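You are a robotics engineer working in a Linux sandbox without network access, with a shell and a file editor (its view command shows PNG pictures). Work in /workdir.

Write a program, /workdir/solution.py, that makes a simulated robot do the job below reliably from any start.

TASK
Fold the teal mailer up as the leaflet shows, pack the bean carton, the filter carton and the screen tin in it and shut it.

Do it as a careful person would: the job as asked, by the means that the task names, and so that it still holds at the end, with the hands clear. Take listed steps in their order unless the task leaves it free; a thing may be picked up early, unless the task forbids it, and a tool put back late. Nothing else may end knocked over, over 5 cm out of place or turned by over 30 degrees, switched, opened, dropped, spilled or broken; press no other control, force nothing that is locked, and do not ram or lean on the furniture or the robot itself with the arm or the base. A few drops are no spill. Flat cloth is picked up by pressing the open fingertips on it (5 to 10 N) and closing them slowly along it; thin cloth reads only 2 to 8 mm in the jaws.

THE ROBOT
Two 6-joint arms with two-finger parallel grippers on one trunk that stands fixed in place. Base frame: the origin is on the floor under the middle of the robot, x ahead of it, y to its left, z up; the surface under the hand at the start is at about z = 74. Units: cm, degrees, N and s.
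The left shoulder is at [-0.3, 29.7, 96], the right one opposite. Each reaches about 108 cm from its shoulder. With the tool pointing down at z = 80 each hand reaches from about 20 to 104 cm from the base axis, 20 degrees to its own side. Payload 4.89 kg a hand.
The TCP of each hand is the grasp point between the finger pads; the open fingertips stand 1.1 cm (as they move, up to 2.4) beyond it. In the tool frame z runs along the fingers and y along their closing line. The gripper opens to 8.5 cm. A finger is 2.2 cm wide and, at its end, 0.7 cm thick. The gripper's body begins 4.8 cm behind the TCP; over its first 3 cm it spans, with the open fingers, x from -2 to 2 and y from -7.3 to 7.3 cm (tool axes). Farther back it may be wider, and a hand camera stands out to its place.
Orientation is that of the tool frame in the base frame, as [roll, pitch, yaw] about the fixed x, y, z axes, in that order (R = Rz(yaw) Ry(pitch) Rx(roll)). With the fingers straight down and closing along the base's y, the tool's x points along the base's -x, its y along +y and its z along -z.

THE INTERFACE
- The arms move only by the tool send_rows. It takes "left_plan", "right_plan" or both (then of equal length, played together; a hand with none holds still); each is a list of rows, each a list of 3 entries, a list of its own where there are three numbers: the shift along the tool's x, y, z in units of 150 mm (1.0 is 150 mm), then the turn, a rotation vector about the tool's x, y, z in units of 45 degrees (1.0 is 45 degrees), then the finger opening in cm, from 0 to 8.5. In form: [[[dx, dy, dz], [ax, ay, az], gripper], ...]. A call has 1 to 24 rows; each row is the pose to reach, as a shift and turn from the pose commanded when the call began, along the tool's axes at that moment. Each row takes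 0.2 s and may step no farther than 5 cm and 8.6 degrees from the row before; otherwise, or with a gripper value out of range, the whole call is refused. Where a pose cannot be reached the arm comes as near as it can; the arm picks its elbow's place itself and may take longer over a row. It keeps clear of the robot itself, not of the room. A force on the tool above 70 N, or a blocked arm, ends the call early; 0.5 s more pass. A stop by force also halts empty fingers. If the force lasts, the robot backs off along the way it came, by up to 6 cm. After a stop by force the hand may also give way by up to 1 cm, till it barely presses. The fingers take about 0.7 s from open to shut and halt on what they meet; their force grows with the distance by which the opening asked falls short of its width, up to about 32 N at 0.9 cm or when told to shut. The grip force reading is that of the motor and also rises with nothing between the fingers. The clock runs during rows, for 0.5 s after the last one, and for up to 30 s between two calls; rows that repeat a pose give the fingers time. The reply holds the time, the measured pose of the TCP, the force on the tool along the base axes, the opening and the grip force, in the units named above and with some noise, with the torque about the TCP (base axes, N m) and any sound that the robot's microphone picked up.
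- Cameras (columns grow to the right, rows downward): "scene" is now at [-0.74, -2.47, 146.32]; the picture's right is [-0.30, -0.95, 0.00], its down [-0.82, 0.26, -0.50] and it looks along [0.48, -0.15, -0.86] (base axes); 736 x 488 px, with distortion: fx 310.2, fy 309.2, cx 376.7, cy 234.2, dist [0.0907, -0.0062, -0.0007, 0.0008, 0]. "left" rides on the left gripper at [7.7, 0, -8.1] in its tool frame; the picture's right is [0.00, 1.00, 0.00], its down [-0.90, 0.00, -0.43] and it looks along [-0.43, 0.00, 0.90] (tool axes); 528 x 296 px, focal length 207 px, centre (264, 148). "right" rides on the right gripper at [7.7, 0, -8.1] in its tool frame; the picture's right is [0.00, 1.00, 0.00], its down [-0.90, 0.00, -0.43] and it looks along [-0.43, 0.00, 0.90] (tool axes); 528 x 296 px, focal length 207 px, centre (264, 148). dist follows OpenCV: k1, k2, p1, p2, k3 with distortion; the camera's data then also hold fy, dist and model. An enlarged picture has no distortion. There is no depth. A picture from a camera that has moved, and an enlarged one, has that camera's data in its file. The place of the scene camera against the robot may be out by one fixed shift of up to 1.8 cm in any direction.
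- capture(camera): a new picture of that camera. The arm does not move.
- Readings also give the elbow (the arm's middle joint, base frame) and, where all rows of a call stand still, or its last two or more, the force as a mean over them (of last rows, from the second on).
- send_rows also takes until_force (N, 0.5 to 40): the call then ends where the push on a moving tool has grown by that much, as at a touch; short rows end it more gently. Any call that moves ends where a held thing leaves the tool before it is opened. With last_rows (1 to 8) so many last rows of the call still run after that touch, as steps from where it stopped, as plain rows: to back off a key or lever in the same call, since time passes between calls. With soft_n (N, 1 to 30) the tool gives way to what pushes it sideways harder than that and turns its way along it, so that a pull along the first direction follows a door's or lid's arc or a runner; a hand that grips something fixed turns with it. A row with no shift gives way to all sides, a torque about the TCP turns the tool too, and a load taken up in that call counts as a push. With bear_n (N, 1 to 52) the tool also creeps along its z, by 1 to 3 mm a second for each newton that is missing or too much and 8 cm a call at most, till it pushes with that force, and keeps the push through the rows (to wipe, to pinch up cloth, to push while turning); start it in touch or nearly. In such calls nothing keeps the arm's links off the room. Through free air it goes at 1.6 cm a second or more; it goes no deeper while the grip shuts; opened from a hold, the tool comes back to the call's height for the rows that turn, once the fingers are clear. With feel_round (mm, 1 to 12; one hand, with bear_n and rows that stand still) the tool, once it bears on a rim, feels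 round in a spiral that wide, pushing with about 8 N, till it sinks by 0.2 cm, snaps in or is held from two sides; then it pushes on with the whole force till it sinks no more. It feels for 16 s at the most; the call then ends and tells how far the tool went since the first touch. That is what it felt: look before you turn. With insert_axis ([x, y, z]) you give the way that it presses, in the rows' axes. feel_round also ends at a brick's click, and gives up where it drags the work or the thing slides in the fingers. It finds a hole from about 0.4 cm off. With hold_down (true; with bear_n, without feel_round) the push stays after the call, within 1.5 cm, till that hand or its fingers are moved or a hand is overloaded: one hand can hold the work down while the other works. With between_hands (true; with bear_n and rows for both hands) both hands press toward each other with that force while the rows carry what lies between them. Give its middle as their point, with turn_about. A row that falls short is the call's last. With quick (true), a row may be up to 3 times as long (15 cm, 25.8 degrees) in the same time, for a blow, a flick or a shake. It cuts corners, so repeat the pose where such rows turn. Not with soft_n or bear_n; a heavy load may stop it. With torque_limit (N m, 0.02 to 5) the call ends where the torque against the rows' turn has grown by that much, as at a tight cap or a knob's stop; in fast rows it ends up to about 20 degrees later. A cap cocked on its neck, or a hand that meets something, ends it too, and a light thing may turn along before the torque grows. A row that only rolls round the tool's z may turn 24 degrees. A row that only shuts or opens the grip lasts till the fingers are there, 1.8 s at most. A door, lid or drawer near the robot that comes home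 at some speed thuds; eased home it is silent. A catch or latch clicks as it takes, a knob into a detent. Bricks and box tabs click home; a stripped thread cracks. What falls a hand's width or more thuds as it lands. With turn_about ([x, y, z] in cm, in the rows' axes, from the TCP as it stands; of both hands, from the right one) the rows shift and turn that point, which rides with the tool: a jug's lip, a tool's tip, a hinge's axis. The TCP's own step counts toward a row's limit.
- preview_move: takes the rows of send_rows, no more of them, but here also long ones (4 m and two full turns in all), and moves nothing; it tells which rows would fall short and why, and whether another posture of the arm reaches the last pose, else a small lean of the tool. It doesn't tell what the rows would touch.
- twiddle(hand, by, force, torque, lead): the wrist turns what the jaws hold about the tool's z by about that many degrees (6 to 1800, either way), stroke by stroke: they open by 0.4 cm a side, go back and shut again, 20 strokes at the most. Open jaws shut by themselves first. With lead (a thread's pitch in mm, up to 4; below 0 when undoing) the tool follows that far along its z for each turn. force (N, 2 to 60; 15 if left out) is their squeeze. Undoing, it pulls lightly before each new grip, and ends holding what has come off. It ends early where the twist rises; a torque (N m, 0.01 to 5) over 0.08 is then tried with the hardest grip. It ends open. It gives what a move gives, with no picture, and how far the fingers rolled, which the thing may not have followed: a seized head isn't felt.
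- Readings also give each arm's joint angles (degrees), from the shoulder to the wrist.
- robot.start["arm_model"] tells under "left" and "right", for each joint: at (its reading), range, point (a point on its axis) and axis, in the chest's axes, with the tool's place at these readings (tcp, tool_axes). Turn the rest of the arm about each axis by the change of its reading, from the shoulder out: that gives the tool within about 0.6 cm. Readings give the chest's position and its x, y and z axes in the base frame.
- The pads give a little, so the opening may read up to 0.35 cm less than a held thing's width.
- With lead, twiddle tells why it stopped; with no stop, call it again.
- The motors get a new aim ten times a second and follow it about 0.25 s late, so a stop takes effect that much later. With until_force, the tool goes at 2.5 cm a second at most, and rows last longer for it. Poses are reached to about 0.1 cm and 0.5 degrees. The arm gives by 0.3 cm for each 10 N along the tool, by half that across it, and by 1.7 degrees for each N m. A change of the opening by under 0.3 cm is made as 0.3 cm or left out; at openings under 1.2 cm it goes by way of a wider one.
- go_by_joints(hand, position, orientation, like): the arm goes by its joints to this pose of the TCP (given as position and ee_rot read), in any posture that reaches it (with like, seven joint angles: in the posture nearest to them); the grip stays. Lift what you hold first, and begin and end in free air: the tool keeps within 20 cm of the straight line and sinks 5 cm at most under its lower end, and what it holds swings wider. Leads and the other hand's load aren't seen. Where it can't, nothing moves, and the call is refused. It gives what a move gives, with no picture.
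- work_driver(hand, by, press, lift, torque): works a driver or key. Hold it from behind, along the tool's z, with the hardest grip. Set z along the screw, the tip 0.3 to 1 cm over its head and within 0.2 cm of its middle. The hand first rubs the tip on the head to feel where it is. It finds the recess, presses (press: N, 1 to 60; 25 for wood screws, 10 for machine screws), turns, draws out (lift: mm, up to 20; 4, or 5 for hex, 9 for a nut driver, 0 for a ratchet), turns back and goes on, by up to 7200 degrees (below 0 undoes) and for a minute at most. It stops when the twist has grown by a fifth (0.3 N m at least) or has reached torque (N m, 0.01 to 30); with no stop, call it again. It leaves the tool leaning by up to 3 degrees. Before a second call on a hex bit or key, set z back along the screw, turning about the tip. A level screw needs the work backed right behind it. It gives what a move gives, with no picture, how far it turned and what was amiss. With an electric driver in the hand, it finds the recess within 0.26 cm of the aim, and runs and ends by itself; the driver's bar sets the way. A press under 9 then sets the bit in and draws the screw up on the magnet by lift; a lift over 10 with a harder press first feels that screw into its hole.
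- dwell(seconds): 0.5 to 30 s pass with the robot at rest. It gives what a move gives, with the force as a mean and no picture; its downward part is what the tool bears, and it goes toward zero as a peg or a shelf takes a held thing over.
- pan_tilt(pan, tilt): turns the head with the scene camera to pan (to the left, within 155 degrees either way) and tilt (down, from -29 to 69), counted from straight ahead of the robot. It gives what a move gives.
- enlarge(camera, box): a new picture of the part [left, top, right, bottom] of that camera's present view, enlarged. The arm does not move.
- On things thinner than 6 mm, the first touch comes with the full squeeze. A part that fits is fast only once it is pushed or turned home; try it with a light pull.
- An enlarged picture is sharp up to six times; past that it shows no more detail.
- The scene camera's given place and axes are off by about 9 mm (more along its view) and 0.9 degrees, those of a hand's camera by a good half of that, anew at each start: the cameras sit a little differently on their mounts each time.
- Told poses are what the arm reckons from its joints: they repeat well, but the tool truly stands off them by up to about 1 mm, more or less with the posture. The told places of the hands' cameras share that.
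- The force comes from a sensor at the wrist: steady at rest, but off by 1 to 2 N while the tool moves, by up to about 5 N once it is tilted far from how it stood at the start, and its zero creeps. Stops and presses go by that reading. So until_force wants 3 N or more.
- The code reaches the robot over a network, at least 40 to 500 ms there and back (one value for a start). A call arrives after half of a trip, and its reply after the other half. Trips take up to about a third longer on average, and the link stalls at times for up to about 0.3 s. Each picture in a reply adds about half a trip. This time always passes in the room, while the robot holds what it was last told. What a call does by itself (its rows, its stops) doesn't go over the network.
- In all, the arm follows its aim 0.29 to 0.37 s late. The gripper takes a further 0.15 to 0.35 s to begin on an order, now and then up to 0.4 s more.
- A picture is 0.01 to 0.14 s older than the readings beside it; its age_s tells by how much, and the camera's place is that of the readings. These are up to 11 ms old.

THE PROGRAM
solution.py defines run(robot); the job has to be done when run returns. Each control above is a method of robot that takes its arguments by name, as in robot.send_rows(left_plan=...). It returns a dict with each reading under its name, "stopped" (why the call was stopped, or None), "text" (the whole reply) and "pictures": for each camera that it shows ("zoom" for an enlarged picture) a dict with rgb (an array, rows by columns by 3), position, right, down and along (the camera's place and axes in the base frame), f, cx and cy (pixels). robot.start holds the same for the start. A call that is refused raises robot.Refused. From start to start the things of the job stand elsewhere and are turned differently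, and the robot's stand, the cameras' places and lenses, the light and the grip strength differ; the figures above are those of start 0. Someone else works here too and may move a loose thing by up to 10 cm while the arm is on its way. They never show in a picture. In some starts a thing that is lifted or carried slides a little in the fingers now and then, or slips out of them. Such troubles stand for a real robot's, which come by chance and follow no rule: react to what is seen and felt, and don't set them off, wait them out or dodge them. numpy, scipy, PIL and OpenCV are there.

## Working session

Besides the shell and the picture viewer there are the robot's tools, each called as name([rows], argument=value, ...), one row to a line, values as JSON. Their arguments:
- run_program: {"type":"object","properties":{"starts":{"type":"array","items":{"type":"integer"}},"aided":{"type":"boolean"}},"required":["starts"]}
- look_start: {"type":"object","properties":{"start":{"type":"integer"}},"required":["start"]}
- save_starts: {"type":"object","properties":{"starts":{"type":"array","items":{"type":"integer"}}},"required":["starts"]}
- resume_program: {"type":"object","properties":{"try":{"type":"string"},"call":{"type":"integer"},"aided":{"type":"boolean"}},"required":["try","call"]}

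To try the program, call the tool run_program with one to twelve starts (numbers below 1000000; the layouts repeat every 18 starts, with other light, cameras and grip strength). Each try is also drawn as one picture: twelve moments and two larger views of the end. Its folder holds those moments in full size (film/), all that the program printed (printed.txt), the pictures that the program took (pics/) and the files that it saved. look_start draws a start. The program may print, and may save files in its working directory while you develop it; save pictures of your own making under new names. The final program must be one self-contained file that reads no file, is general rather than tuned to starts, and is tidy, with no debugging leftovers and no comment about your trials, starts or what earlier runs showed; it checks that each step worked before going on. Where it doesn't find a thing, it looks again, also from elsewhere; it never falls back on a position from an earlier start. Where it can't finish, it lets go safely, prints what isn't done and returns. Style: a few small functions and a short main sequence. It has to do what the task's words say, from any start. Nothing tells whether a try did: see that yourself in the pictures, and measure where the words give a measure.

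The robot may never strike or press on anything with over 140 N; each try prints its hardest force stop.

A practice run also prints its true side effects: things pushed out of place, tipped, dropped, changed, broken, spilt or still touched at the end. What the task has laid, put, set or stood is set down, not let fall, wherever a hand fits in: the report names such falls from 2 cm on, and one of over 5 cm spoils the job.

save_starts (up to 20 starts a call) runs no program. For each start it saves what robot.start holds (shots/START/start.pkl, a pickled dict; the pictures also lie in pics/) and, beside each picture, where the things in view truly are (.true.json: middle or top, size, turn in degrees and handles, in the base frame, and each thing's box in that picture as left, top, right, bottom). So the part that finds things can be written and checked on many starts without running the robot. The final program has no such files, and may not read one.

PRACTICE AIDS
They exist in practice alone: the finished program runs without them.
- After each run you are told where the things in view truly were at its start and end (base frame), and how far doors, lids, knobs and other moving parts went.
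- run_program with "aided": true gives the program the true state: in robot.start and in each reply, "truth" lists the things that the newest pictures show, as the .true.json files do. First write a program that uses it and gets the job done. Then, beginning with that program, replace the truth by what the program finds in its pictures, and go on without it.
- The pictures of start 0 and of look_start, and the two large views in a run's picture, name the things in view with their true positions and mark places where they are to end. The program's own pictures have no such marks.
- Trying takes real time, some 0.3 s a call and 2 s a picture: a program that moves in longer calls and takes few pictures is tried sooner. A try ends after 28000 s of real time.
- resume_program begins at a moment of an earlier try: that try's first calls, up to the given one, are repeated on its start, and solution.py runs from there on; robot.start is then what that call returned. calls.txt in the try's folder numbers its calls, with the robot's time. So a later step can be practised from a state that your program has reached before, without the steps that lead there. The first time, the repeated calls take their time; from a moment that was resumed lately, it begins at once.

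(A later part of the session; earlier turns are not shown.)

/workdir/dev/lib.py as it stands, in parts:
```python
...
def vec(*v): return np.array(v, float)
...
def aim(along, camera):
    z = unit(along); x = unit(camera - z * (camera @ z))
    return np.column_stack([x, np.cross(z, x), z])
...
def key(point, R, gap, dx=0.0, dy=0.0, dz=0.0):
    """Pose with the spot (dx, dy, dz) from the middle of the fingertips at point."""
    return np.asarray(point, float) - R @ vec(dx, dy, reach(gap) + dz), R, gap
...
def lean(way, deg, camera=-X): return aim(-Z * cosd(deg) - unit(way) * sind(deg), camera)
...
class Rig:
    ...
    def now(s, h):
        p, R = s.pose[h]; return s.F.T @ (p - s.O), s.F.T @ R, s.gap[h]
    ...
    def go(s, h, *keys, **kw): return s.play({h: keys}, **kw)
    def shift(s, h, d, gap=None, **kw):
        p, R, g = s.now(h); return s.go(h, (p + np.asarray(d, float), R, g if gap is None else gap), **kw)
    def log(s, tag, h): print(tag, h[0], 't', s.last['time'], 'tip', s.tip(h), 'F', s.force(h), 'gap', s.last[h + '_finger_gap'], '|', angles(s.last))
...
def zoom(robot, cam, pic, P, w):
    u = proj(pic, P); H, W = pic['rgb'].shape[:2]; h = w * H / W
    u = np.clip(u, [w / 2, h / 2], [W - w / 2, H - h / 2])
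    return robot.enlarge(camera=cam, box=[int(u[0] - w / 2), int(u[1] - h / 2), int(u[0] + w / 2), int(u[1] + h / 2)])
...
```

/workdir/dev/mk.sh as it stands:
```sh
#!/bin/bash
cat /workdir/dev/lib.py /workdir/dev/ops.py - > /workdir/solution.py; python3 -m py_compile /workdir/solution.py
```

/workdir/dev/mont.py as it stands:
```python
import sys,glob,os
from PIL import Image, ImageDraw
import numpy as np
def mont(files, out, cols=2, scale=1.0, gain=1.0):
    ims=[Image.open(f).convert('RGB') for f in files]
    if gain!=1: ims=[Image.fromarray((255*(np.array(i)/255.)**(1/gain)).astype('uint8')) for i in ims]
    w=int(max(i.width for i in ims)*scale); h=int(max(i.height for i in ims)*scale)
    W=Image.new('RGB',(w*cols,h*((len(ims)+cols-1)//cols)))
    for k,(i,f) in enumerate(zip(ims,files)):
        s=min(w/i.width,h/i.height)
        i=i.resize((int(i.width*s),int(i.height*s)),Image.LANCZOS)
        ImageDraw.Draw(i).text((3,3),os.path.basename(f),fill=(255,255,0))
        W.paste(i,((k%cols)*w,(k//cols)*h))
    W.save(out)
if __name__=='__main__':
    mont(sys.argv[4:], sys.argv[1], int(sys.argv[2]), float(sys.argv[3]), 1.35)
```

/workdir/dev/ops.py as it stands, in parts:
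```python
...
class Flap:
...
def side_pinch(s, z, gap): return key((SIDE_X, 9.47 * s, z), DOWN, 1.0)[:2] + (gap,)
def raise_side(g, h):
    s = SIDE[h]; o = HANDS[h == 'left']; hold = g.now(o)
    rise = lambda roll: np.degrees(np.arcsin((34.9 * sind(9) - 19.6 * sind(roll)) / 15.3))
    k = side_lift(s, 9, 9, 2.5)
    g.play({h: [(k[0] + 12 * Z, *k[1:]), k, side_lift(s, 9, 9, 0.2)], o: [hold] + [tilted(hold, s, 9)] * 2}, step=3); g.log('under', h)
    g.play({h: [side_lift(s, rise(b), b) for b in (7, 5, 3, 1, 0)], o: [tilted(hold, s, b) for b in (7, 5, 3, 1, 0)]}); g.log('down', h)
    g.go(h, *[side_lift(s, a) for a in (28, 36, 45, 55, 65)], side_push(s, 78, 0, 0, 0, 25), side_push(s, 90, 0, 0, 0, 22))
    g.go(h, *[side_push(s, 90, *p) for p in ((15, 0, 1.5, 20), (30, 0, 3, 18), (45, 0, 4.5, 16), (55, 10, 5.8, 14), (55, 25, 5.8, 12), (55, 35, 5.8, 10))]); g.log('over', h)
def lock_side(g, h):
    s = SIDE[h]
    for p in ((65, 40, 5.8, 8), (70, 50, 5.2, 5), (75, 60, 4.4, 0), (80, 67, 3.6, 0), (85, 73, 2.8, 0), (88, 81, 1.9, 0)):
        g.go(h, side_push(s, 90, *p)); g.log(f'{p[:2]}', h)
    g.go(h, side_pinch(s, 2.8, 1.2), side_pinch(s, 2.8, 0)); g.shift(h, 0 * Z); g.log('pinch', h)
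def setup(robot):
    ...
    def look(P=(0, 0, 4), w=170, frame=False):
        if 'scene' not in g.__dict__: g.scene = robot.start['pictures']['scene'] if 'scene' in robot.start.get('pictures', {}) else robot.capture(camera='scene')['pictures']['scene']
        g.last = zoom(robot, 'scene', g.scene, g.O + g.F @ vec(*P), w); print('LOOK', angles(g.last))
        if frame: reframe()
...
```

View /workdir/runs/026_start14/film.png

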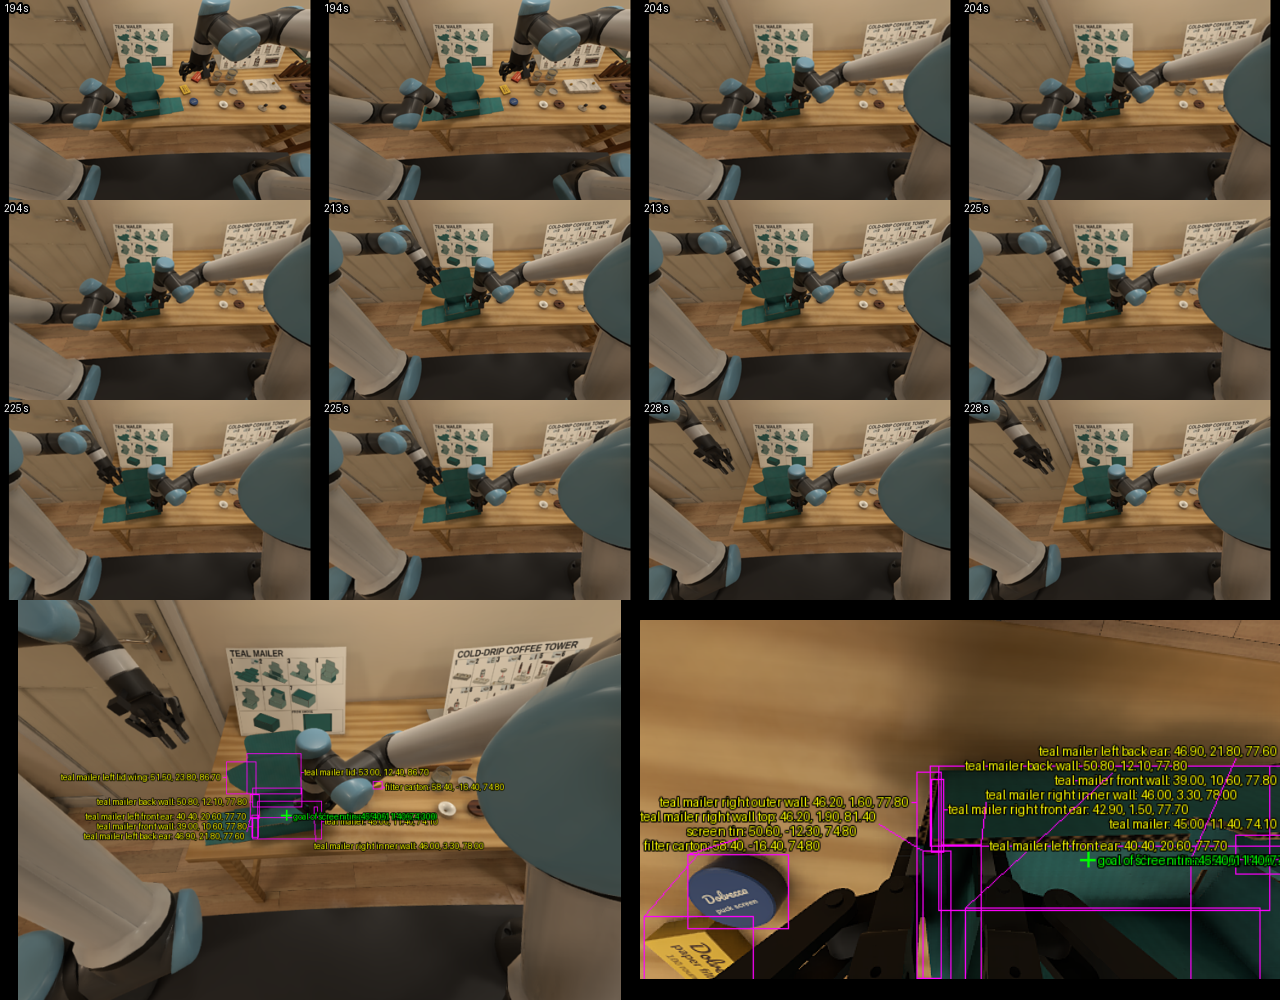

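View /workdir/runs/026_start14/pics/144_zoom.png

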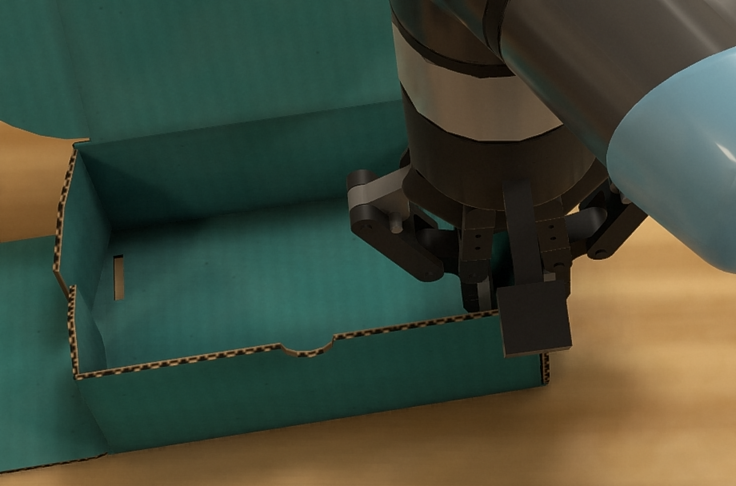

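```bash
cd /workdir; cat dev/geo.py; cat /tmp/t3.py; cat shots/14/pics/000_scene.true.json | head -150
```

```text
import pickle,json,sys
sys.path.insert(0,'/workdir/dev')
from lib import *
from PIL import Image, ImageDraw
def mirror(p): return [(x,-y) for x,y in p]
def sym(p): return p+mirror(p)[::-1]
EAR=[(6.2,9.5),(12.9,9.5),(12.8,12.3),(11.3,14.8),(6.2,14.8)]
WING=[(13.5,8.7),(23.9,8.7),(21.6,14.8),(18.3,14.9),(16.6,14),(15.4,12.85),(14.4,11.6),(13.7,10)]
# name: parent, hinge point, outward, outline
P={'floor':(None,(0,0),X,sym([(-5.9,9.8),(5.9,9.8)])),'fw':('floor',(-5.9,0),-X,sym([(-5.9,9.5),(-13.1,9.5)])),'bw':('floor',(5.9,0),X,sym([(5.9,9.5),(13.2,9.5)])),
   'l':('bw',(13.2,0),X,sym([(13.2,8.7),(24.67,8.7)])),'tf':('l',(24.67,0),X,sym([(24.67,8),(30,8),(31.1,6.5)]))}
for n,s in (('l',1),('r',-1)):
    f=(lambda p:p) if s>0 else mirror
    P[n+'fe']=('fw',(0,9.5*s),s*Y,f([(-x,y) for x,y in EAR])); P[n+'be']=('bw',(0,9.5*s),s*Y,f(EAR)); P[n+'lw']=('l',(0,8.7*s),s*Y,f(WING))
    P[n+'ow']=('floor',(0,9.8*s),s*Y,f([(-6,9.8),(6,9.8),(6,17.14),(-6,17.14)]))
    P[n+'wt']=(n+'ow',(0,17.14*s),s*Y,f([(-5.55,17.14),(5.55,17.14),(5.55,17.8),(-5.55,17.8)]))
    P[n+'iw']=(n+'wt',(0,17.8*s),s*Y,f([(-5.55,17.8),(5.55,17.8),(5.25,24.7),(-5.25,24.7)]))
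def frames(A):
    T={'floor':(np.eye(3),np.zeros(3))}
    for n,(p,h,u,_) in P.items():
        if p:
            R=turn(np.cross(u,Z),A.get(n,0)); H=vec(*h,0.15); Rp,tp=T[p]; T[n]=(Rp@R,Rp@(H-R@H)+tp)
    return T
def plates(A): return {n:np.array([R@vec(x,y,0.15)+t for x,y in P[n][3]]) for n,(R,t) in frames(A).items()}
def box(x0,x1,y0,y1,z0,z1): return np.array([[x,y,z] for x in (x0,x1) for y in (y0,y1) for z in (z0,z1)],float)
def link(a,b,w,r):
    a,b=np.array(a),np.array(b); d=(b-a)/np.linalg.norm(b-a); n=np.array([-d[1],d[0]])
    return np.array([[x,*(e+s*r*n)] for x in (-w,w) for e in (a-.4*d,b+.4*d) for s in (-1,1)])
def gripper(gap):
    t=reach(gap); h=gap/2; th=np.radians(-7.4+45.8*(1-gap/8.5)); D=(3.06+3.18*np.cos(th),-8.35+3.18*np.sin(th)); J=(h+2.55,t-5.1)
    one={'pad':box(-1.1,1.1,h,h+.8,t-3.75,t),'fol':box(-1.1,1.1,h+.8,h+1.5,t-5,t-.7),'heel':link((h+1.2,t-4.3),J,1.35,.6),'spr':link((1.32,-7.75),(h+.75,t-4.45),1.95,.6),'cpl':link(D,J,1.1,.6),'drv':link((3.06,-8.35),D,.9,.6)}
    G={k+s:v*vec(1,m,1) for k,v in one.items() for s,m in (('+',1),('-',-1))}
    G.update(palm=box(-2.2,2.2,-3,3,-9,-6.3),base=box(-3.6,3.6,-3.6,3.6,-28,-8.6),small=box(-5.7,-3.5,-2,2,-11.5,-7.5),cam=box(3.5,9.2,-2.1,2.1,-11,-7.3))
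    return G
def fill(c,step=.35):
    o=c[0]; e=[c[4]-o,c[2]-o,c[1]-o]; g=np.meshgrid(*[np.linspace(0,1,int(np.linalg.norm(v)/step)+2) for v in e],indexing='ij')
    m=np.zeros(g[0].shape,bool)
    for a in g: m|=(a==0)|(a==1)
    return o+sum(a[m][:,None]*v for a,v in zip(g,e))
_c={}
def cloud(k):
    g=round(k[2],1)
    if g not in _c: _c[g]={n:fill(c,.7 if n=='base' else .3) for n,c in gripper(g).items()}
    return {n:c@k[1].T+k[0] for n,c in _c[g].items()}
def pdist(q,poly):
    poly=np.array(poly); a=poly; b=np.roll(poly,-1,0); e=b-a; d=q[:,None,:2]-a
    t=np.clip((d*e).sum(-1)/(e*e).sum(-1),0,1); D=np.linalg.norm(d-t[...,None]*e,axis=-1).min(1)
    cr=e[:,0]*d[...,1]-e[:,1]*d[...,0]; D[(cr>=0).all(1)|(cr<=0).all(1)]=0
    return np.hypot(D,q[:,2]-0.15)-0.15
def near(k,A,lim=0.8,other=None):
    out=[]; C=cloud(k)
    for n,(R,t) in frames(A).items():
        d=[(pdist((c-t)@R,P[n][3]).min(),g) for g,c in C.items()]
        out+=[f'{n}/{g}:{v:.1f}' for v,g in sorted(d)[:3] if v<lim]
    z=min((c[:,2].min(),g) for g,c in C.items())
    if z[0]<1.5: out.append(f'table/{z[1]}:{z[0]:.1f}')
    if other is not None:
        from scipy.spatial import cKDTree
        O=cloud(other); T=cKDTree(np.vstack(list(O.values()))); d=min((T.query(c[::3])[0].min(),g) for g,c in C.items()); out.append(f'other/{d[1]}:{d[0]:.1f}')
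    return ' '.join(out)
def hull_faces(c): return [c[list(f)] for f in ((0,1,3,2),(4,5,7,6),(0,1,5,4),(2,3,7,6),(0,2,6,4),(1,3,7,5))]
def draw(A,keys,views=((-60,25),(0,0),(90,0),(0,90)),size=360,scale=8.5,c=(0,0,9)):
    im=Image.new('RGB',(size*len(views),size),'white'); d=ImageDraw.Draw(im,'RGBA')
    F=[(p,(20,140,130,150)) for p in plates(A).values()]
    for k,col in zip(keys,((200,60,60,90),(60,60,200,90))):
        F+=[(f@k[1].T+k[0],col) for b in gripper(k[2]).values() for f in hull_faces(b)]
    for i,(az,el) in enumerate(views):
        v=turn(Z,az)@turn(Y,el)@X; r=turn(Z,az)@-Y; u=np.cross(r,v)
        for f,col in sorted(F,key=lambda f:-(f[0].mean(0)@v)):
            q=f-vec(*c); d.polygon([(np.clip(size/2+scale*p@r,0,size)+size*i,size/2-scale*p@u) for p in q],fill=col,outline=(0,0,0,160))
    return im
def sheet(ims,out):
    W=Image.new('RGB',(ims[0].width,sum(i.height for i in ims)))
    for n,i in enumerate(ims): W.paste(i,(0,n*i.height))
    W.save(out)
# arm
S0=pickle.load(open('/workdir/shots/0/start.pkl','rb')); AM=S0['arm_model']; IDX=[0,1,3,4,5,6]
def fk(h,q):
    m=AM[h]; R=np.eye(3); t=vec(0,0,96); pts=[]; axs=[]
    for j,a in zip(IDX,q):
        p=np.array(m['point'][j]); ax=np.array(m['axis'][j]); pts.append(R@p+t); axs.append(R@unit(ax))
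        Q=turn(ax,a-m['at'][j]); t=R@(p-Q@p)+t; R=R@Q
    return R@m['tcp']+t,R@np.array(m['tool_axes']).T,np.array(pts),np.array(axs)
def ik(h,p,R,q=None):
    q=np.array([AM[h]['at'][j] for j in IDX]) if q is None else q.copy()
    for _ in range(200):
        c,C,pts,axs=fk(h,q); e=np.r_[(p-c)/30,Rot.from_matrix(R@C.T).as_rotvec()]
        n=np.linalg.norm(e)
        if n<1e-3: break
        J=np.vstack([np.cross(axs,c-pts).T/30,axs.T]); q+=np.degrees(np.linalg.solve(J.T@J+1e-3*np.eye(6),J.T@e*min(1,.2/n)))
    return q,n<1e-2
def layouts():
    out=[]
    for n in range(18):
        t=json.load(open(f'/workdir/shots/{n}/pics/000_scene.true.json')); t=t['things'] if isinstance(t,dict) else t
        m=[th for th in t if th['name']=='teal mailer'][0]; out.append((vec(*m['centre'][:2],74),turn(Z,m['yaw']+90)))
    return out
def reachable(h,k,name=''):
    rows=[]
    for n,(O,F) in enumerate(layouts()):
        q,ok=ik(h,O+F@k[0],F@k[1]); q[5]=(q[5]+180)%360-180; rows.append([*q,ok,np.linalg.norm((O+F@k[0]-24.2*(F@k[1])[:,2])[:2]-AM[h]['point'][0][:2])])
    r=np.array(rows); rg=np.array([AM[h]['range'][j] for j in IDX])
    bad=[n for n in range(18) if not r[n,6] or (r[n,:6]<rg[:,0]+3).any() or (r[n,:6]>rg[:,1]-3).any()]
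    print(f'{name:22s}',h[0],' '.join(f'{a:.0f}..{b:.0f}' for a,b in zip(r[:,:6].min(0),r[:,:6].max(0))),f'wrist r {r[:,7].min():.0f}({r[:,7].argmin()})..{r[:,7].max():.0f}','BAD' if bad else '',*bad)
import sys; sys.path.insert(0,'/workdir/dev')
from geo import *
exec(open('/workdir/dev/ops.py').read())
c=strip_hold(); reachable('right',c)
for a,l in ((90,6),(120,6),(140,6),(156,-15)):
    A=dict(fw=87,bw=a,l=l,lfe=-12,rfe=-12); print(a,near(back_push(a),A,other=c),'|',near(c,A,lim=2)); reachable('left',back_push(a))
c=clamp_pose(-1)
for e in (-58,-30,0,30,60,90,120,155):
    A=dict(fw=90,bw=91,l=4,lbe=max(e,-30),lfe=-12); print(e,near(ear_push(1,1,e),A,other=c,lim=1.2))
for e in (-58,0,90,155):
    reachable('left',ear_push(1,1,e)); reachable('right',ear_push(-1,1,e))
{"time_s": 0.0, "things": [{"name": "teal mailer", "centre": [45.3, 11.8, 74.1], "size": [19.6, 11.8, 0.3], "yaw": -85.0, "tilt": 0, "foot_top_z": [74.0, 74.3], "box": [290, 241, 369, 290]}, {"name": "bean carton", "centre": [70.0, -27.3, 74.9], "size": [9.5, 5.5, 1.9], "yaw": 141.0, "tilt": 0, "foot_top_z": [74.0, 75.9], "box": [444, 174, 477, 204]}, {"name": "teal mailer inside", "top": [45.7, 11.9, 74.3], "size": [15.2, 9.1], "yaw": -85.0}, {"name": "filter carton", "centre": [58.4, -16.4, 74.8], "size": [7.5, 5.2, 1.7], "yaw": 18.0, "tilt": 0, "foot_top_z": [74.0, 75.7], "box": [415, 206, 444, 233]}, {"name": "screen tin", "centre": [48.2, -20.7, 74.8], "size": [5.6, 5.6, 1.7], "yaw": 115.0, "tilt": 0, "foot_top_z": [74.0, 75.7], "box": [440, 238, 462, 258]}, {"name": "brew glass", "centre": [65.1, -38.5, 79.0], "size": [5.2, 5.2, 8.4], "yaw": -90.0, "tilt": 0, "foot_top_z": [74.8, 83.2], "box": [495, 171, 521, 199]}, {"name": "teal mailer left lid wing", "centre": [63.1, 24.9, 74.1], "handles": [[63.9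, 27.9, 74.1]], "moves": "turns", "axis": [1.0, 0.09, 0.0], "pivot": [63.2, 22.2, 74.1], "now": 0.0, "shut_open": [90.0, 0.0], "box": [274, 200, 297, 228]}, {"name": "coffee flask", "centre": [55.1, -38.6, 77.9], "size": [5.8, 5.8, 7.8], "yaw": -90.0, "tilt": 0, "foot_top_z": [74.0, 81.8], "box": [499, 202, 530, 235]}, {"name": "water tank", "centre": [65.1, -47.7, 79.6], "size": [5.8, 5.8, 9.6], "yaw": -90.0, "tilt": 0, "foot_top_z": [74.8, 84.4], "box": [526, 166, 559, 198]}, {"name": "teal mailer left back ear", "centre": [53.5, 24.8, 74.1], "handles": [[52.9, 26.8, 74.1]], "moves": "turns", "axis": [1.0, 0.09, 0.0], "pivot": [54.0, 22.2, 74.1], "now": 0.0, "shut_open": [90.0, 0.0], "box": [272, 229, 294, 251]}, {"name": "teal mailer lid", "centre": [64.1, 13.6, 74.1], "moves": "turns", "axis": [0.09, -1.0, 0.0], "pivot": [58.4, 13.0, 74.1], "now": -0.0, "shut_open": [90.0, 0.0], "box": [296, 192, 357, 228]}, {"name": "glass rack", "centre": [65.1, -43.1, 75.7], "size": [16.8, 7.2, 3.4], "yaw": -90.0, "tilt": 0, "foot_top_z": [74.0, 77.4], "box": [484, 181, 555, 210]}, {"name": "teal mailer tuck flap", "centre": [73.1, 14.4, 74.1], "handles": [[75.6, 14.6, 74.1]], "moves": "turns", "axis": [0.09, -1.0, 0.0], "pivot": [69.8, 14.1, 74.1], "now": -0.0, "shut_open": [90.0, 0.0], "box": [298, 178, 353, 198]}, {"name": "teal mailer back wall", "centre": [54.8, 12.7, 74.1], "moves": "turns", "axis": [0.09, -1.0, 0.0], "pivot": [51.1, 12.4, 74.1], "now": -0.0, "shut_open": [90.0, 0.0], "box": [293, 221, 363, 249]}, {"name": "drip sieve", "centre": [55.1, -48.1, 74.7], "size": [5.5, 5.5, 1.5], "yaw": -90.0, "tilt": 0, "foot_top_z": [74.0, 75.5], "box": [536, 214, 559, 233]}, {"name": "flask funnel", "centre": [45.1, -38.6, 74.8], "size": [5.2, 5.2, 1.7], "yaw": -90.0, "tilt":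 0, "foot_top_z": [74.0, 75.7], "box": [512, 246, 535, 264]}]}
```

```bash
cd /workdir; dev/mk.sh <<'EOF'
def run(robot):
    g = setup(robot); h = 'right'; g.gap[h] = 0.0
    g.go('left', key((-1, 9, 11), aim(vec(0, -0.5, -0.86), -Y * -1 + 0 * X), 0))
    def see():
        pic = robot.capture(camera='left')['pictures']['left']; g.last = zoom(robot, 'left', pic, g.O + g.F @ vec(0, -8.5, 2), 170)
    see()
    for dz in (0.4, 0.4, 0.4, 0.4):
        g.shift(h, dz * Z); g.log('up', h)
    see()
    g.shift(h, -0.8 * Z, gap=2.8); g.log('open', h)
    p, R, _ = g.now(h)
    g.go(h, *[(p + Z * 0.25 * i, R, max(0, 2.8 - 0.4 * i)) for i in range(1, 8)]); g.shift(h, 0 * Z); g.log('close', h)
    see()
EOF
```

```text
(no output)
```

resume_program(try="026_start14", call=112, aided=true)

```text
start 14: the program ran to its end; ended at 241 s after 14 calls; force stops 0; side effects: gift box right side is still touched; gift box right inner is still touched; picture: runs/027_start14/film.png
truly, at the start (base frame, cm): teal mailer middle [45.3, 11.8, 74.1], turned -85.0 degrees; bean carton middle [70.0, -27.3, 74.9], turned 141.0 degrees; teal mailer inside top [45.7, 11.9, 74.3], turned -85.0 degrees; filter carton middle [58.4, -16.4, 74.8], turned 18.0 degrees; screen tin middle [48.2, -20.7, 74.8], turned 115.0 degrees; brew glass middle [65.1, -38.5, 79.0], turned -90.0 degrees; teal mailer left lid wing middle [63.1, 24.9, 74.1], turned to 0.0 degrees (shut 90.0, open 0.0); coffee flask middle [55.1, -38.6, 77.9], turned -90.0 degrees; water tank middle [65.1, -47.7, 79.6], turned -90.0 degrees; teal mailer left back ear middle [53.5, 24.8, 74.1], turned to 0.0 degrees (shut 90.0, open 0.0); teal mailer lid middle [64.1, 13.6, 74.1], turned to -0.0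 degrees (shut 90.0, open 0.0); glass rack middle [65.1, -43.1, 75.7], turned -90.0 degrees; teal mailer tuck flap middle [73.1, 14.4, 74.1], turned to -0.0 degrees (shut 90.0, open 0.0); teal mailer back wall middle [54.8, 12.7, 74.1], turned to -0.0 degrees (shut 90.0, open 0.0); drip sieve middle [55.1, -48.1, 74.7], turned -90.0 degrees; flask funnel middle [45.1, -38.6, 74.8], turned -90.0 degrees
truly, at the end (base frame, cm): teal mailer middle [45.1, 11.6, 74.8], turned -84.0 degrees; bean carton middle [70.0, -27.3, 74.9], turned 141.0 degrees; teal mailer inside top [45.5, 11.6, 75.0], turned -84.0 degrees; filter carton middle [58.4, -16.4, 74.8], turned 18.0 degrees; screen tin middle [50.6, -12.3, 74.8], turned 115.0 degrees; teal mailer right front ear middle [42.7, 1.8, 78.5], turned to 89.5 degrees (shut 90.0, open 0.0); teal mailer right wall top middle [46.1, 2.2, 82.3], turned to 78.7 degrees (shut 90.0, open 0.0); teal mailer right inner wall middle [46.0, 2.5, 78.8], turned to 101.6 degrees (shut 90.0, open 0.0); teal mailer right outer wall middle [46.1, 1.8, 78.6], turned to 89.8 degrees (shut 90.0, open 0.0); teal mailer right back ear middle [49.3, 2.5, 78.4], turned to 89.5 degrees (shut 90.0, open 0.0); teal mailer left front ear middle [40.7, 20.9, 78.3], turned to 84.6 degrees (shut 90.0, open 0.0); teal mailer left lid wing middle [52.3, 23.9, 87.1], turned to 1.3 degrees (shut 90.0, open 0.0); teal mailer left back ear middle [47.3, 22.0, 78.2], turned to 76.2 degrees (shut 90.0, open 0.0); teal mailer front wall middle [39.1, 11.0, 78.5], turned to 88.3 degrees (shut 90.0, open 0.0); teal mailer left outer wall middle [43.7, 25.0, 74.7], turned to 0.3 degrees (shut 90.0, open 0.0); teal mailer right lid wing middle [54.7, 1.2, 87.4],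 turned to -0.0 degrees (shut 90.0, open 0.0)
truly, parts that move: teal mailer left lid wing turns from 90 (shut) to 0 (open) degrees: 0 at the start, 0 to 1.4 on the way, 1.3 at the end; teal mailer left back ear turns from 90 (shut) to 0 (open) degrees: 0 at the start, 0 to 76.6 on the way, 76.2 at the end; teal mailer lid turns from 90 (shut) to 0 (open) degrees: -0 at the start, -29.3 to -0 on the way, -25.3 at the end; teal mailer tuck flap turns from 90 (shut) to 0 (open) degrees: -0 at the start, -0.5 to -0 on the way, -0.5 at the end; teal mailer back wall turns from 90 (shut) to 0 (open) degrees: -0 at the start, -0 to 91.7 on the way, 89.9 at the end; teal mailer left front ear turns from 90 (shut) to 0 (open) degrees: 85.1 at the start, 84.6 to 85.1 on the way, 84.6 at the end; teal mailer front wall turns from 90 (shut) to 0 (open) degrees: 90 at the start, 88.3 to 90 on the way, 88.3 at the end; teal mailer left outer wall turns from 90 (shut) to 0 (open) degrees: 0.1 at the start, -0.5 to 8.8 on the way, 0.3 at the end
up r t 232.3 tip [-3.25 -9.02  3.47] F [0.49 3.16 6.2 ] gap 2.08 | bw=91 fw=88 lbe=76 lfe=85 llw=1 rbe=90 rfe=90 riw=72 row=89 rwt=93 @[45.0, 11.3, 74.1] -83.0 0
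   resync right 233.2 0.66
up r t 233.2 tip [-3.32 -9.12  3.63] F [-0.53  0.57  1.6 ] gap 2.0 | bw=91 fw=88 lbe=76 lfe=85 llw=1 rbe=90 rfe=90 riw=76 row=89 rwt=90 @[45.0, 11.2, 74.2] -83.0 0
up r t 234.2 tip [-3.28 -9.17  3.99] F [-0.24 -0.27  0.2 ] gap 1.79 | bw=91 fw=88 lbe=76 lfe=85 llw=1 low=1 rbe=90 rfe=90 riw=84 row=89 rwt=84 @[45.1, 11.2, 74.4] -84.0 1
up r t 235.7 tip [-3.31 -9.19  4.37] F [ 0.12  0.19 -0.5 ] gap 0.91 | bw=90 fw=88 lbe=76 lfe=85 llw=1 rbe=90 rfe=90 riw=109 row=90 rwt=71 @[45.1, 11.6, 74.7] -84.0 1
open r t 237.7 tip [-3.28 -9.2   3.65] F [-0.07  0.21  0.4 ] gap 2.85 | bw=90 fw=88 lbe=76 lfe=85 llw=1 rbe=90 rfe=90 riw=101 row=90 rwt=78 @[45.1, 11.6, 74.1] -84.0 0
close r t 240.7 tip [-3.28 -9.2   5.27] F [ 0.15  0.38 -0.8 ] gap 0.96 | fw=88 lbe=76 lfe=85 llw=1 rbe=90 rfe=90 riw=102 row=90 rwt=79 @[45.1, 11.6, 74.8] -84.0 1
```

```bash
cd /workdir; ls runs/027_start14/pics; python3 dev/mont.py /tmp/m.png 2 1.2 runs/027_start14/pics/*zoom.png runs/027_start14/pics/$(ls runs/027_start14/pics | grep left.png | tail -1); cat runs/027_start14/calls.txt | tail -16
```

```text
145_zoom.json
145_zoom.png
148_left.json
148_left.png
149_zoom.json
149_zoom.png
154_left.json
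154_left.png
155_zoom.json
155_zoom.png
159_left.json
159_left.png
160_zoom.json
160_zoom.png
111 227.3 s send_rows
112 227.4 s enlarge
113 231.0 s send_rows
114 231.1 s capture
115 231.3 s enlarge
116 232.3 s send_rows
117 233.2 s send_rows
118 234.2 s send_rows
119 235.7 s send_rows
120 235.8 s capture
121 236.0 s enlarge
122 237.7 s send_rows
123 239.8 s send_rows
124 240.7 s send_rows
125 240.8 s capture
126 241.1 s enlarge
```

View /tmp/m.png

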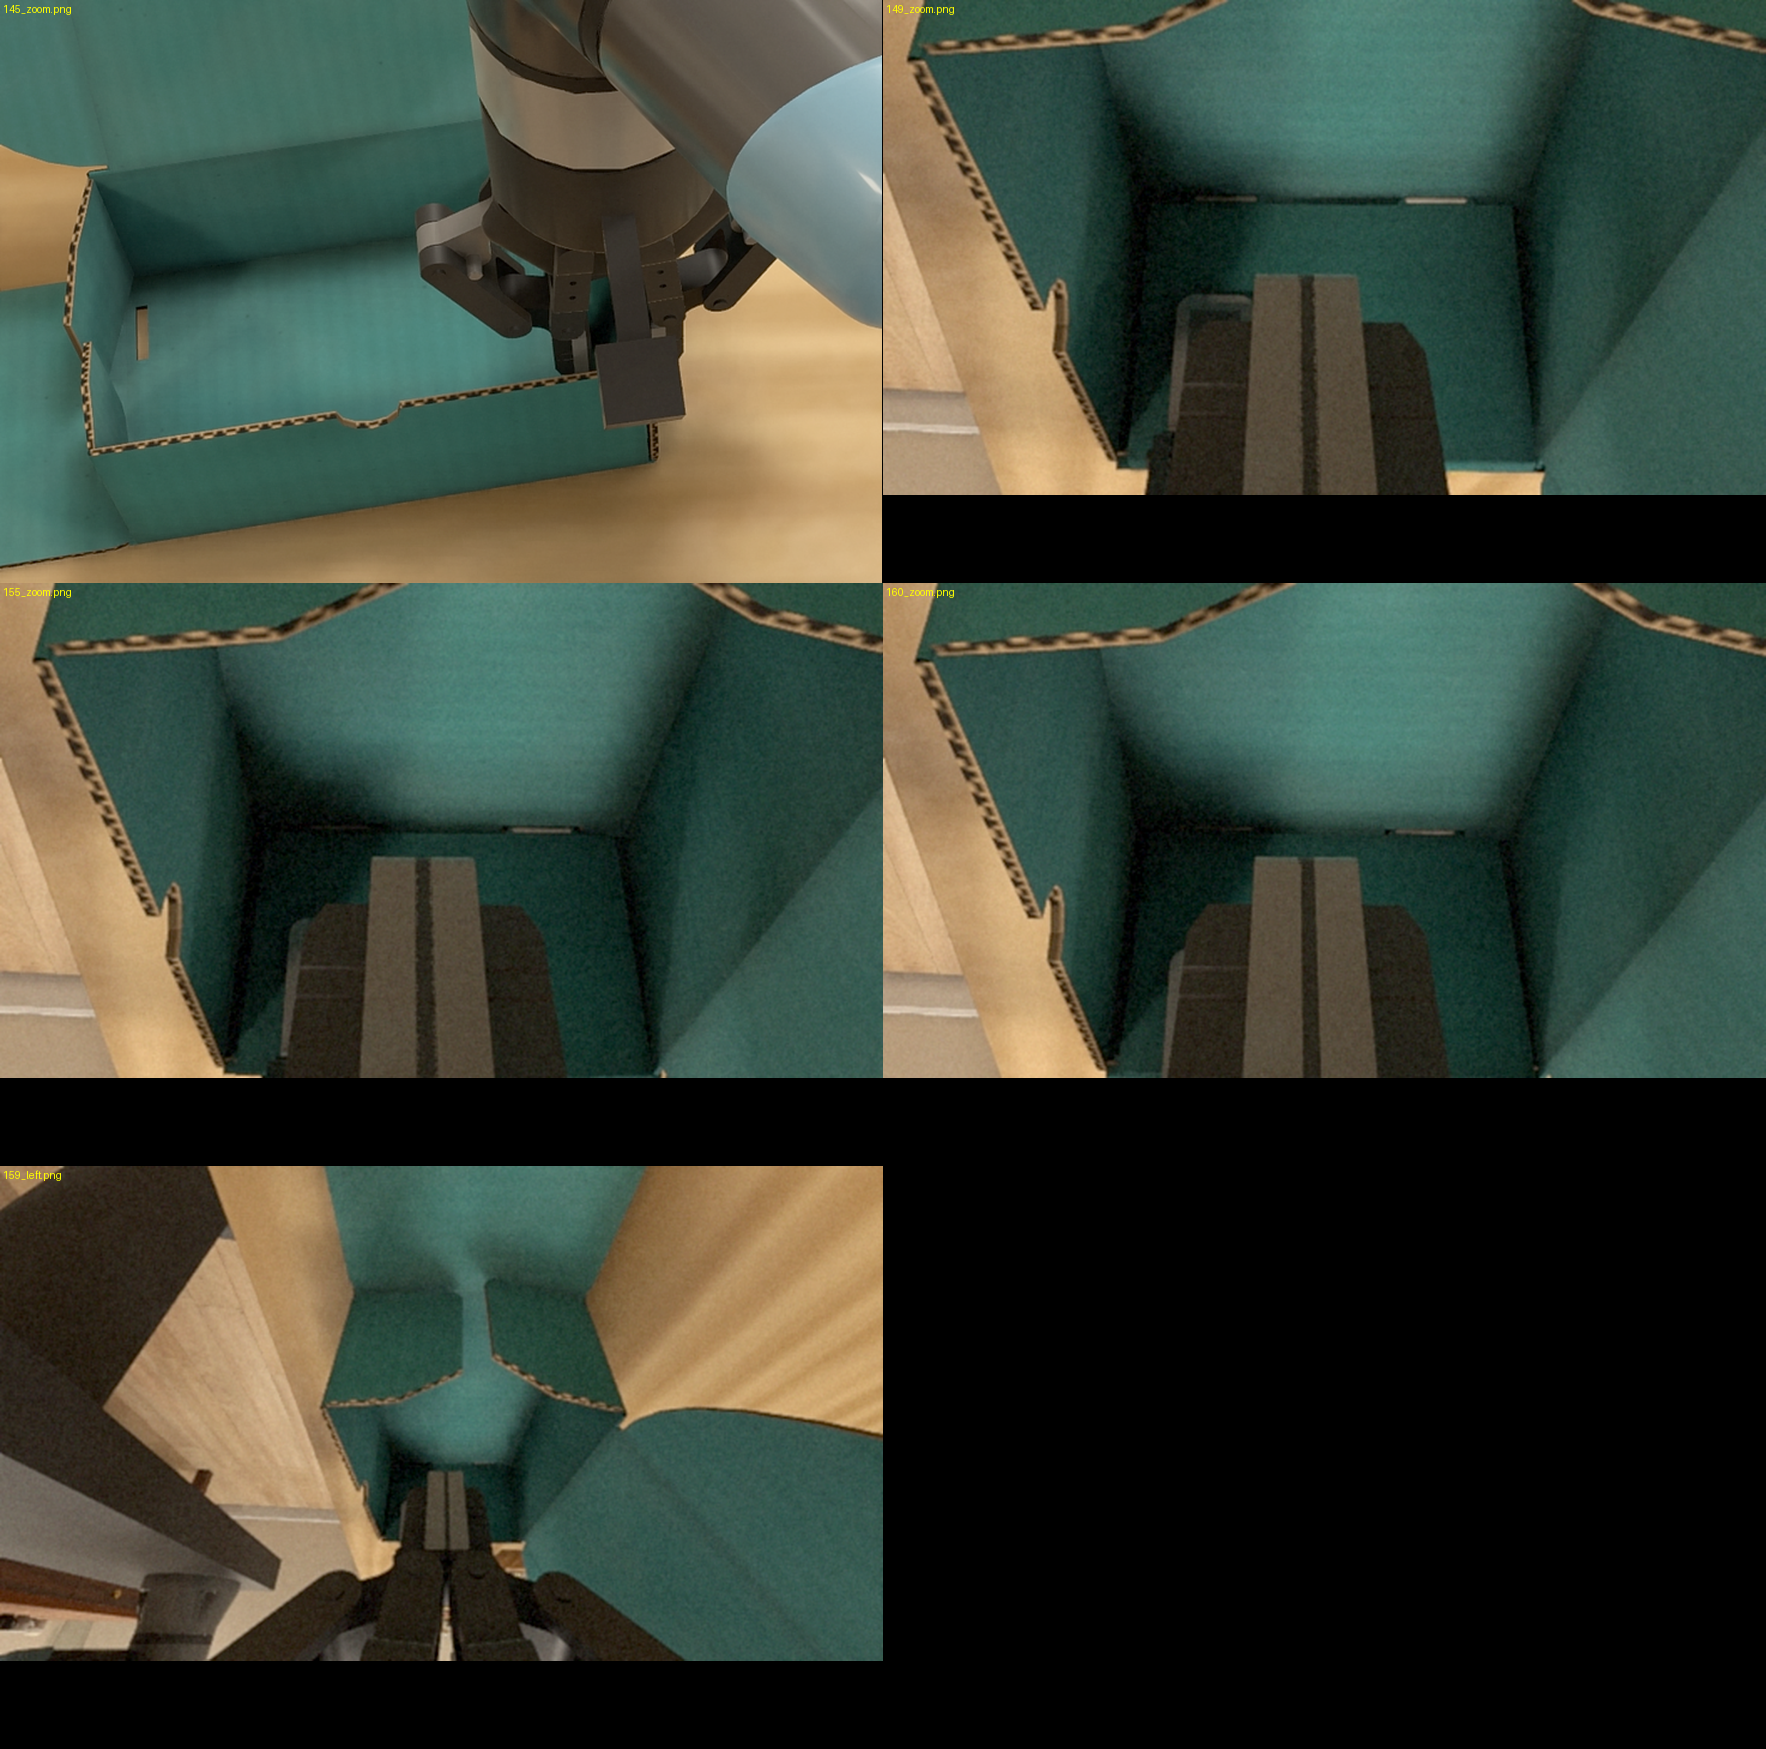

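```bash
cd /workdir; dev/mk.sh <<'EOF'
def run(robot):
    g = setup(robot); h = 'right'; g.gap[h] = 0.0; g.gap['left'] = 0.0
    g.shift(h, -1.5 * Z, until_force=4); g.log('down', h); print(g.last['text'])
    for _ in range(3):
        g.shift(h, -0.25 * Z); g.log('press', h); print([l for l in g.last['text'].split('\n') if not l.startswith(('left', 'right', 'chest', 'head', 'time'))])
    g.shift(h, 0.75 * Z, gap=2.5); g.log('open', h)
    g.go(h, side_pinch(-1, 3.5, 2.5), side_pinch(-1, 3.5, 0)); g.shift(h, 0 * Z); g.log('pinch', h)
    g.go('left', key((-3, 24, 18), lean(Y, 25), 0))
    raise_side(g, 'left'); g.look((0, 3, 4), 130); lock_side(g, 'left')
    h = 'left'
    for dz in (0.5, 0.5, 0.5):
        g.shift(h, dz * Z); g.log('up', h)
    g.shift(h, -2 * Z, until_force=4); g.log('down', h)
    for _ in range(3):
        g.shift(h, -0.25 * Z); g.log('press', h); print([l for l in g.last['text'].split('\n') if not l.startswith(('left', 'right', 'chest', 'head', 'time'))])
    g.shift(h, 0.75 * Z, gap=2.5); g.shift(h, 12 * Z); g.log('open', h); g.look((0, 3, 4), 130)
EOF
```

```text
(no output)
```

resume_program(try="027_start14", call=126, aided=true)

```text
start 14: the program ran to its end; ended at 283 s after 32 calls; force stops 0; side effects: gift box right side is still touched; gift box right inner is still touched; picture: runs/028_start14/film.png
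truly, at the start (base frame, cm): teal mailer middle [45.3, 11.8, 74.1], turned -85.0 degrees; bean carton middle [70.0, -27.3, 74.9], turned 141.0 degrees; teal mailer inside top [45.7, 11.9, 74.3], turned -85.0 degrees; filter carton middle [58.4, -16.4, 74.8], turned 18.0 degrees; screen tin middle [48.2, -20.7, 74.8], turned 115.0 degrees; brew glass middle [65.1, -38.5, 79.0], turned -90.0 degrees; teal mailer left lid wing middle [63.1, 24.9, 74.1], turned to 0.0 degrees (shut 90.0, open 0.0); coffee flask middle [55.1, -38.6, 77.9], turned -90.0 degrees; water tank middle [65.1, -47.7, 79.6], turned -90.0 degrees; teal mailer left back ear middle [53.5, 24.8, 74.1], turned to 0.0 degrees (shut 90.0, open 0.0); teal mailer lid middle [64.1, 13.6, 74.1], turned to -0.0 degrees (shut 90.0, open 0.0); glass rack middle [65.1, -43.1, 75.7], turned -90.0 degrees; teal mailer tuck flap middle [73.1, 14.4, 74.1], turned to -0.0 degrees (shut 90.0, open 0.0); teal mailer back wall middle [54.8, 12.7, 74.1], turned to -0.0 degrees (shut 90.0, open 0.0); drip sieve middle [55.1, -48.1, 74.7], turned -90.0 degrees; flask funnel middle [45.1, -38.6, 74.8], turned -90.0 degrees
truly, at the end (base frame, cm): teal mailer middle [45.1, 11.6, 74.2], turned -84.0 degrees; bean carton middle [70.0, -27.3, 74.9], turned 141.0 degrees; teal mailer inside top [45.5, 11.6, 74.3], turned -84.0 degrees; filter carton middle [58.4, -16.4, 74.8], turned 18.0 degrees; screen tin middle [50.6, -12.3, 74.8], turned 115.0 degrees; teal mailer right front ear middle [42.7, 1.8, 77.7], turned to 89.5 degrees (shut 90.0, open 0.0); teal mailer right wall top middle [46.1, 2.1, 81.5], turned to 80.4 degrees (shut 90.0, open 0.0); teal mailer right inner wall middle [46.0, 2.4, 78.0], turned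 to 99.9 degrees (shut 90.0, open 0.0); teal mailer right outer wall middle [46.1, 1.8, 77.8], turned to 89.8 degrees (shut 90.0, open 0.0); teal mailer front wall middle [39.1, 11.0, 77.8], turned to 88.4 degrees (shut 90.0, open 0.0); teal mailer left wall top middle [44.1, 21.1, 81.5], turned to 77.8 degrees (shut 90.0, open 0.0); teal mailer back wall middle [51.2, 12.2, 77.8], turned to 87.2 degrees (shut 90.0, open 0.0); teal mailer left lid wing middle [52.9, 23.9, 86.5], turned to 1.3 degrees (shut 90.0, open 0.0); teal mailer right lid wing middle [55.3, 1.1, 86.4], turned to -0.0 degrees (shut 90.0, open 0.0); teal mailer left front ear middle [40.8, 20.7, 77.7], turned to 89.5 degrees (shut 90.0, open 0.0); teal mailer left inner wall middle [44.2, 20.7, 78.0], turned to 101.6 degrees (shut 90.0, open 0.0)
truly, parts that move: teal mailer left lid wing turns from 90 (shut) to 0 (open) degrees: 0 at the start, 0 to 1.4 on the way, 1.3 at the end; teal mailer left back ear turns from 90 (shut) to 0 (open) degrees: 0 at the start, 0 to 89.7 on the way, 89.5 at the end; teal mailer lid turns from 90 (shut) to 0 (open) degrees: -0 at the start, -26.3 to -0 on the way, -26.3 at the end; teal mailer tuck flap turns from 90 (shut) to 0 (open) degrees: -0 at the start, -0 to -0 on the way, -0 at the end; teal mailer back wall turns from 90 (shut) to 0 (open) degrees: -0 at the start, -0 to 91 on the way, 87.2 at the end; teal mailer right front ear turns from 90 (shut) to 0 (open) degrees: 89.5 at the start, 89.5 to 90 on the way, 89.5 at the end; teal mailer right wall top turns from 90 (shut) to 0 (open) degrees: 95.2 at the start, 70.7 to 95.2 on the way, 80.4 at the end; teal mailer right inner wall turns from 90 (shut) to 0 (open) degrees: 68 at the start, 68 to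 109.3 on the way, 99.9 at the end
=89 lfe=89 liw=14 low=88 lwt=99 rfe=90 riw=100 row=90 rwt=80 @[45.0, 11.6, 74.2] -84.0 0
(75, 60) l t 265.2 tip [-3.11  8.2   4.85] F [-0.81 -1.02  2.7 ] gap 4.4 | bw=87 fw=88 lbe=89 lfe=89 liw=30 low=89 lwt=98 rfe=90 riw=100 row=90 rwt=80 @[45.0, 11.6, 74.2] -84.0 0
(80, 67) l t 266.7 tip [-3.08  8.44  4.15] F [ 0.05 -1.41  2.  ] gap 3.65 | bw=87 fw=88 lbe=89 lfe=89 liw=43 low=89 lwt=98 rfe=90 riw=100 row=90 rwt=80 @[45.0, 11.6, 74.2] -84.0 0
(85, 73) l t 268.3 tip [-3.1   8.71  3.6 ] F [-0.15 -2.4   0.2 ] gap 2.88 | bw=87 fw=88 lbe=89 lfe=90 liw=55 low=89 lwt=98 rfe=90 riw=100 row=90 rwt=80 @[45.0, 11.6, 74.2] -84.0 0
(88, 81) l t 269.9 tip [-3.09  9.01  3.3 ] F [-1.33 -4.08  2.2 ] gap 2.21 | bw=87 fw=88 lbe=90 lfe=90 liw=65 low=89 lwt=97 rfe=90 riw=100 row=90 rwt=80 @[45.0, 11.7, 74.2] -84.0 0
pinch l t 272.1 tip [-3.07  9.13  3.31] F [ -1.58 -10.29  13.7 ] gap 2.11 | bw=87 fw=88 lbe=90 lfe=90 liw=69 low=89 lwt=95 rfe=90 riw=100 row=90 rwt=80 @[45.0, 11.8, 74.2] -84.0 0
up l t 273.4 tip [-3.08  9.31  3.38] F [ 0.76 -8.12  0.7 ] gap 1.92 | bw=87 fw=88 lbe=89 lfe=90 liw=80 low=89 lwt=86 rfe=90 riw=100 row=90 rwt=80 @[45.0, 11.8, 74.2] -84.0 0
up l t 274.4 tip [-3.1   9.53  3.78] F [-0.26  0.43 -1.8 ] gap 0.91 | bw=87 fw=88 lbe=90 lfe=90 liw=109 low=90 lwt=71 rfe=90 riw=100 row=90 rwt=80 @[45.1, 11.6, 74.3] -84.0 0
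up l t 275.3 tip [-3.1   9.54  4.19] F [ 0.36  0.57 -4.3 ] gap 0.91 | bw=87 fw=88 lbe=90 lfe=90 liw=110 low=90 lwt=70 rfe=90 riw=100 row=90 rwt=80 @[45.1, 11.7, 74.5] -84.0 1
down l t 276.7 tip [-3.04  9.49  3.58] F [-0.07  0.31  0.1 ] gap 0.91 | bw=87 fw=88 lbe=90 lfe=90 liw=108 low=90 lwt=72 rfe=90 riw=100 row=90 rwt=80 @[45.1, 11.6, 74.2] -84.0 0
press l t 277.6 tip [-3.05  9.49  3.58] F [1.63 0.23 5.2 ] gap 0.91 | bw=87 fw=88 lbe=90 lfe=90 liw=108 low=90 lwt=72 rfe=90 riw=100 row=90 rwt=80 @[45.1, 11.6, 74.2] -84.0 0
[]
press l t 278.6 tip [-3.06  9.48  3.57] F [-2.97  1.42 14.6 ] gap 0.91 | bw=87 fw=88 lbe=90 lfe=90 liw=108 low=90 lwt=72 rfe=90 riw=100 row=90 rwt=80 @[45.1, 11.6, 74.2] -84.0 0
[]
press l t 279.5 tip [-3.05  9.48  3.56] F [-1.63  1.68 18.9 ] gap 0.91 | bw=87 fw=88 lbe=90 lfe=90 liw=107 low=90 lwt=73 rfe=90 riw=100 row=90 rwt=80 @[45.1, 11.6, 74.2] -84.0 0
[]
open l t 282.4 tip [-3.18  9.5  15.55] F [ 0.22  0.18 -0.3 ] gap 2.53 | bw=87 fw=88 lfe=90 liw=102 llw=1 lwt=78 rfe=90 riw=100 row=90 rwt=80 @[45.1, 11.6, 74.2] -84.0 0
LOOK bw=87 fw=88 lfe=90 liw=102 llw=1 lwt=78 rfe=90 riw=100 row=90 rwt=80 @[45.1, 11.6, 74.2] -84.0 0
```

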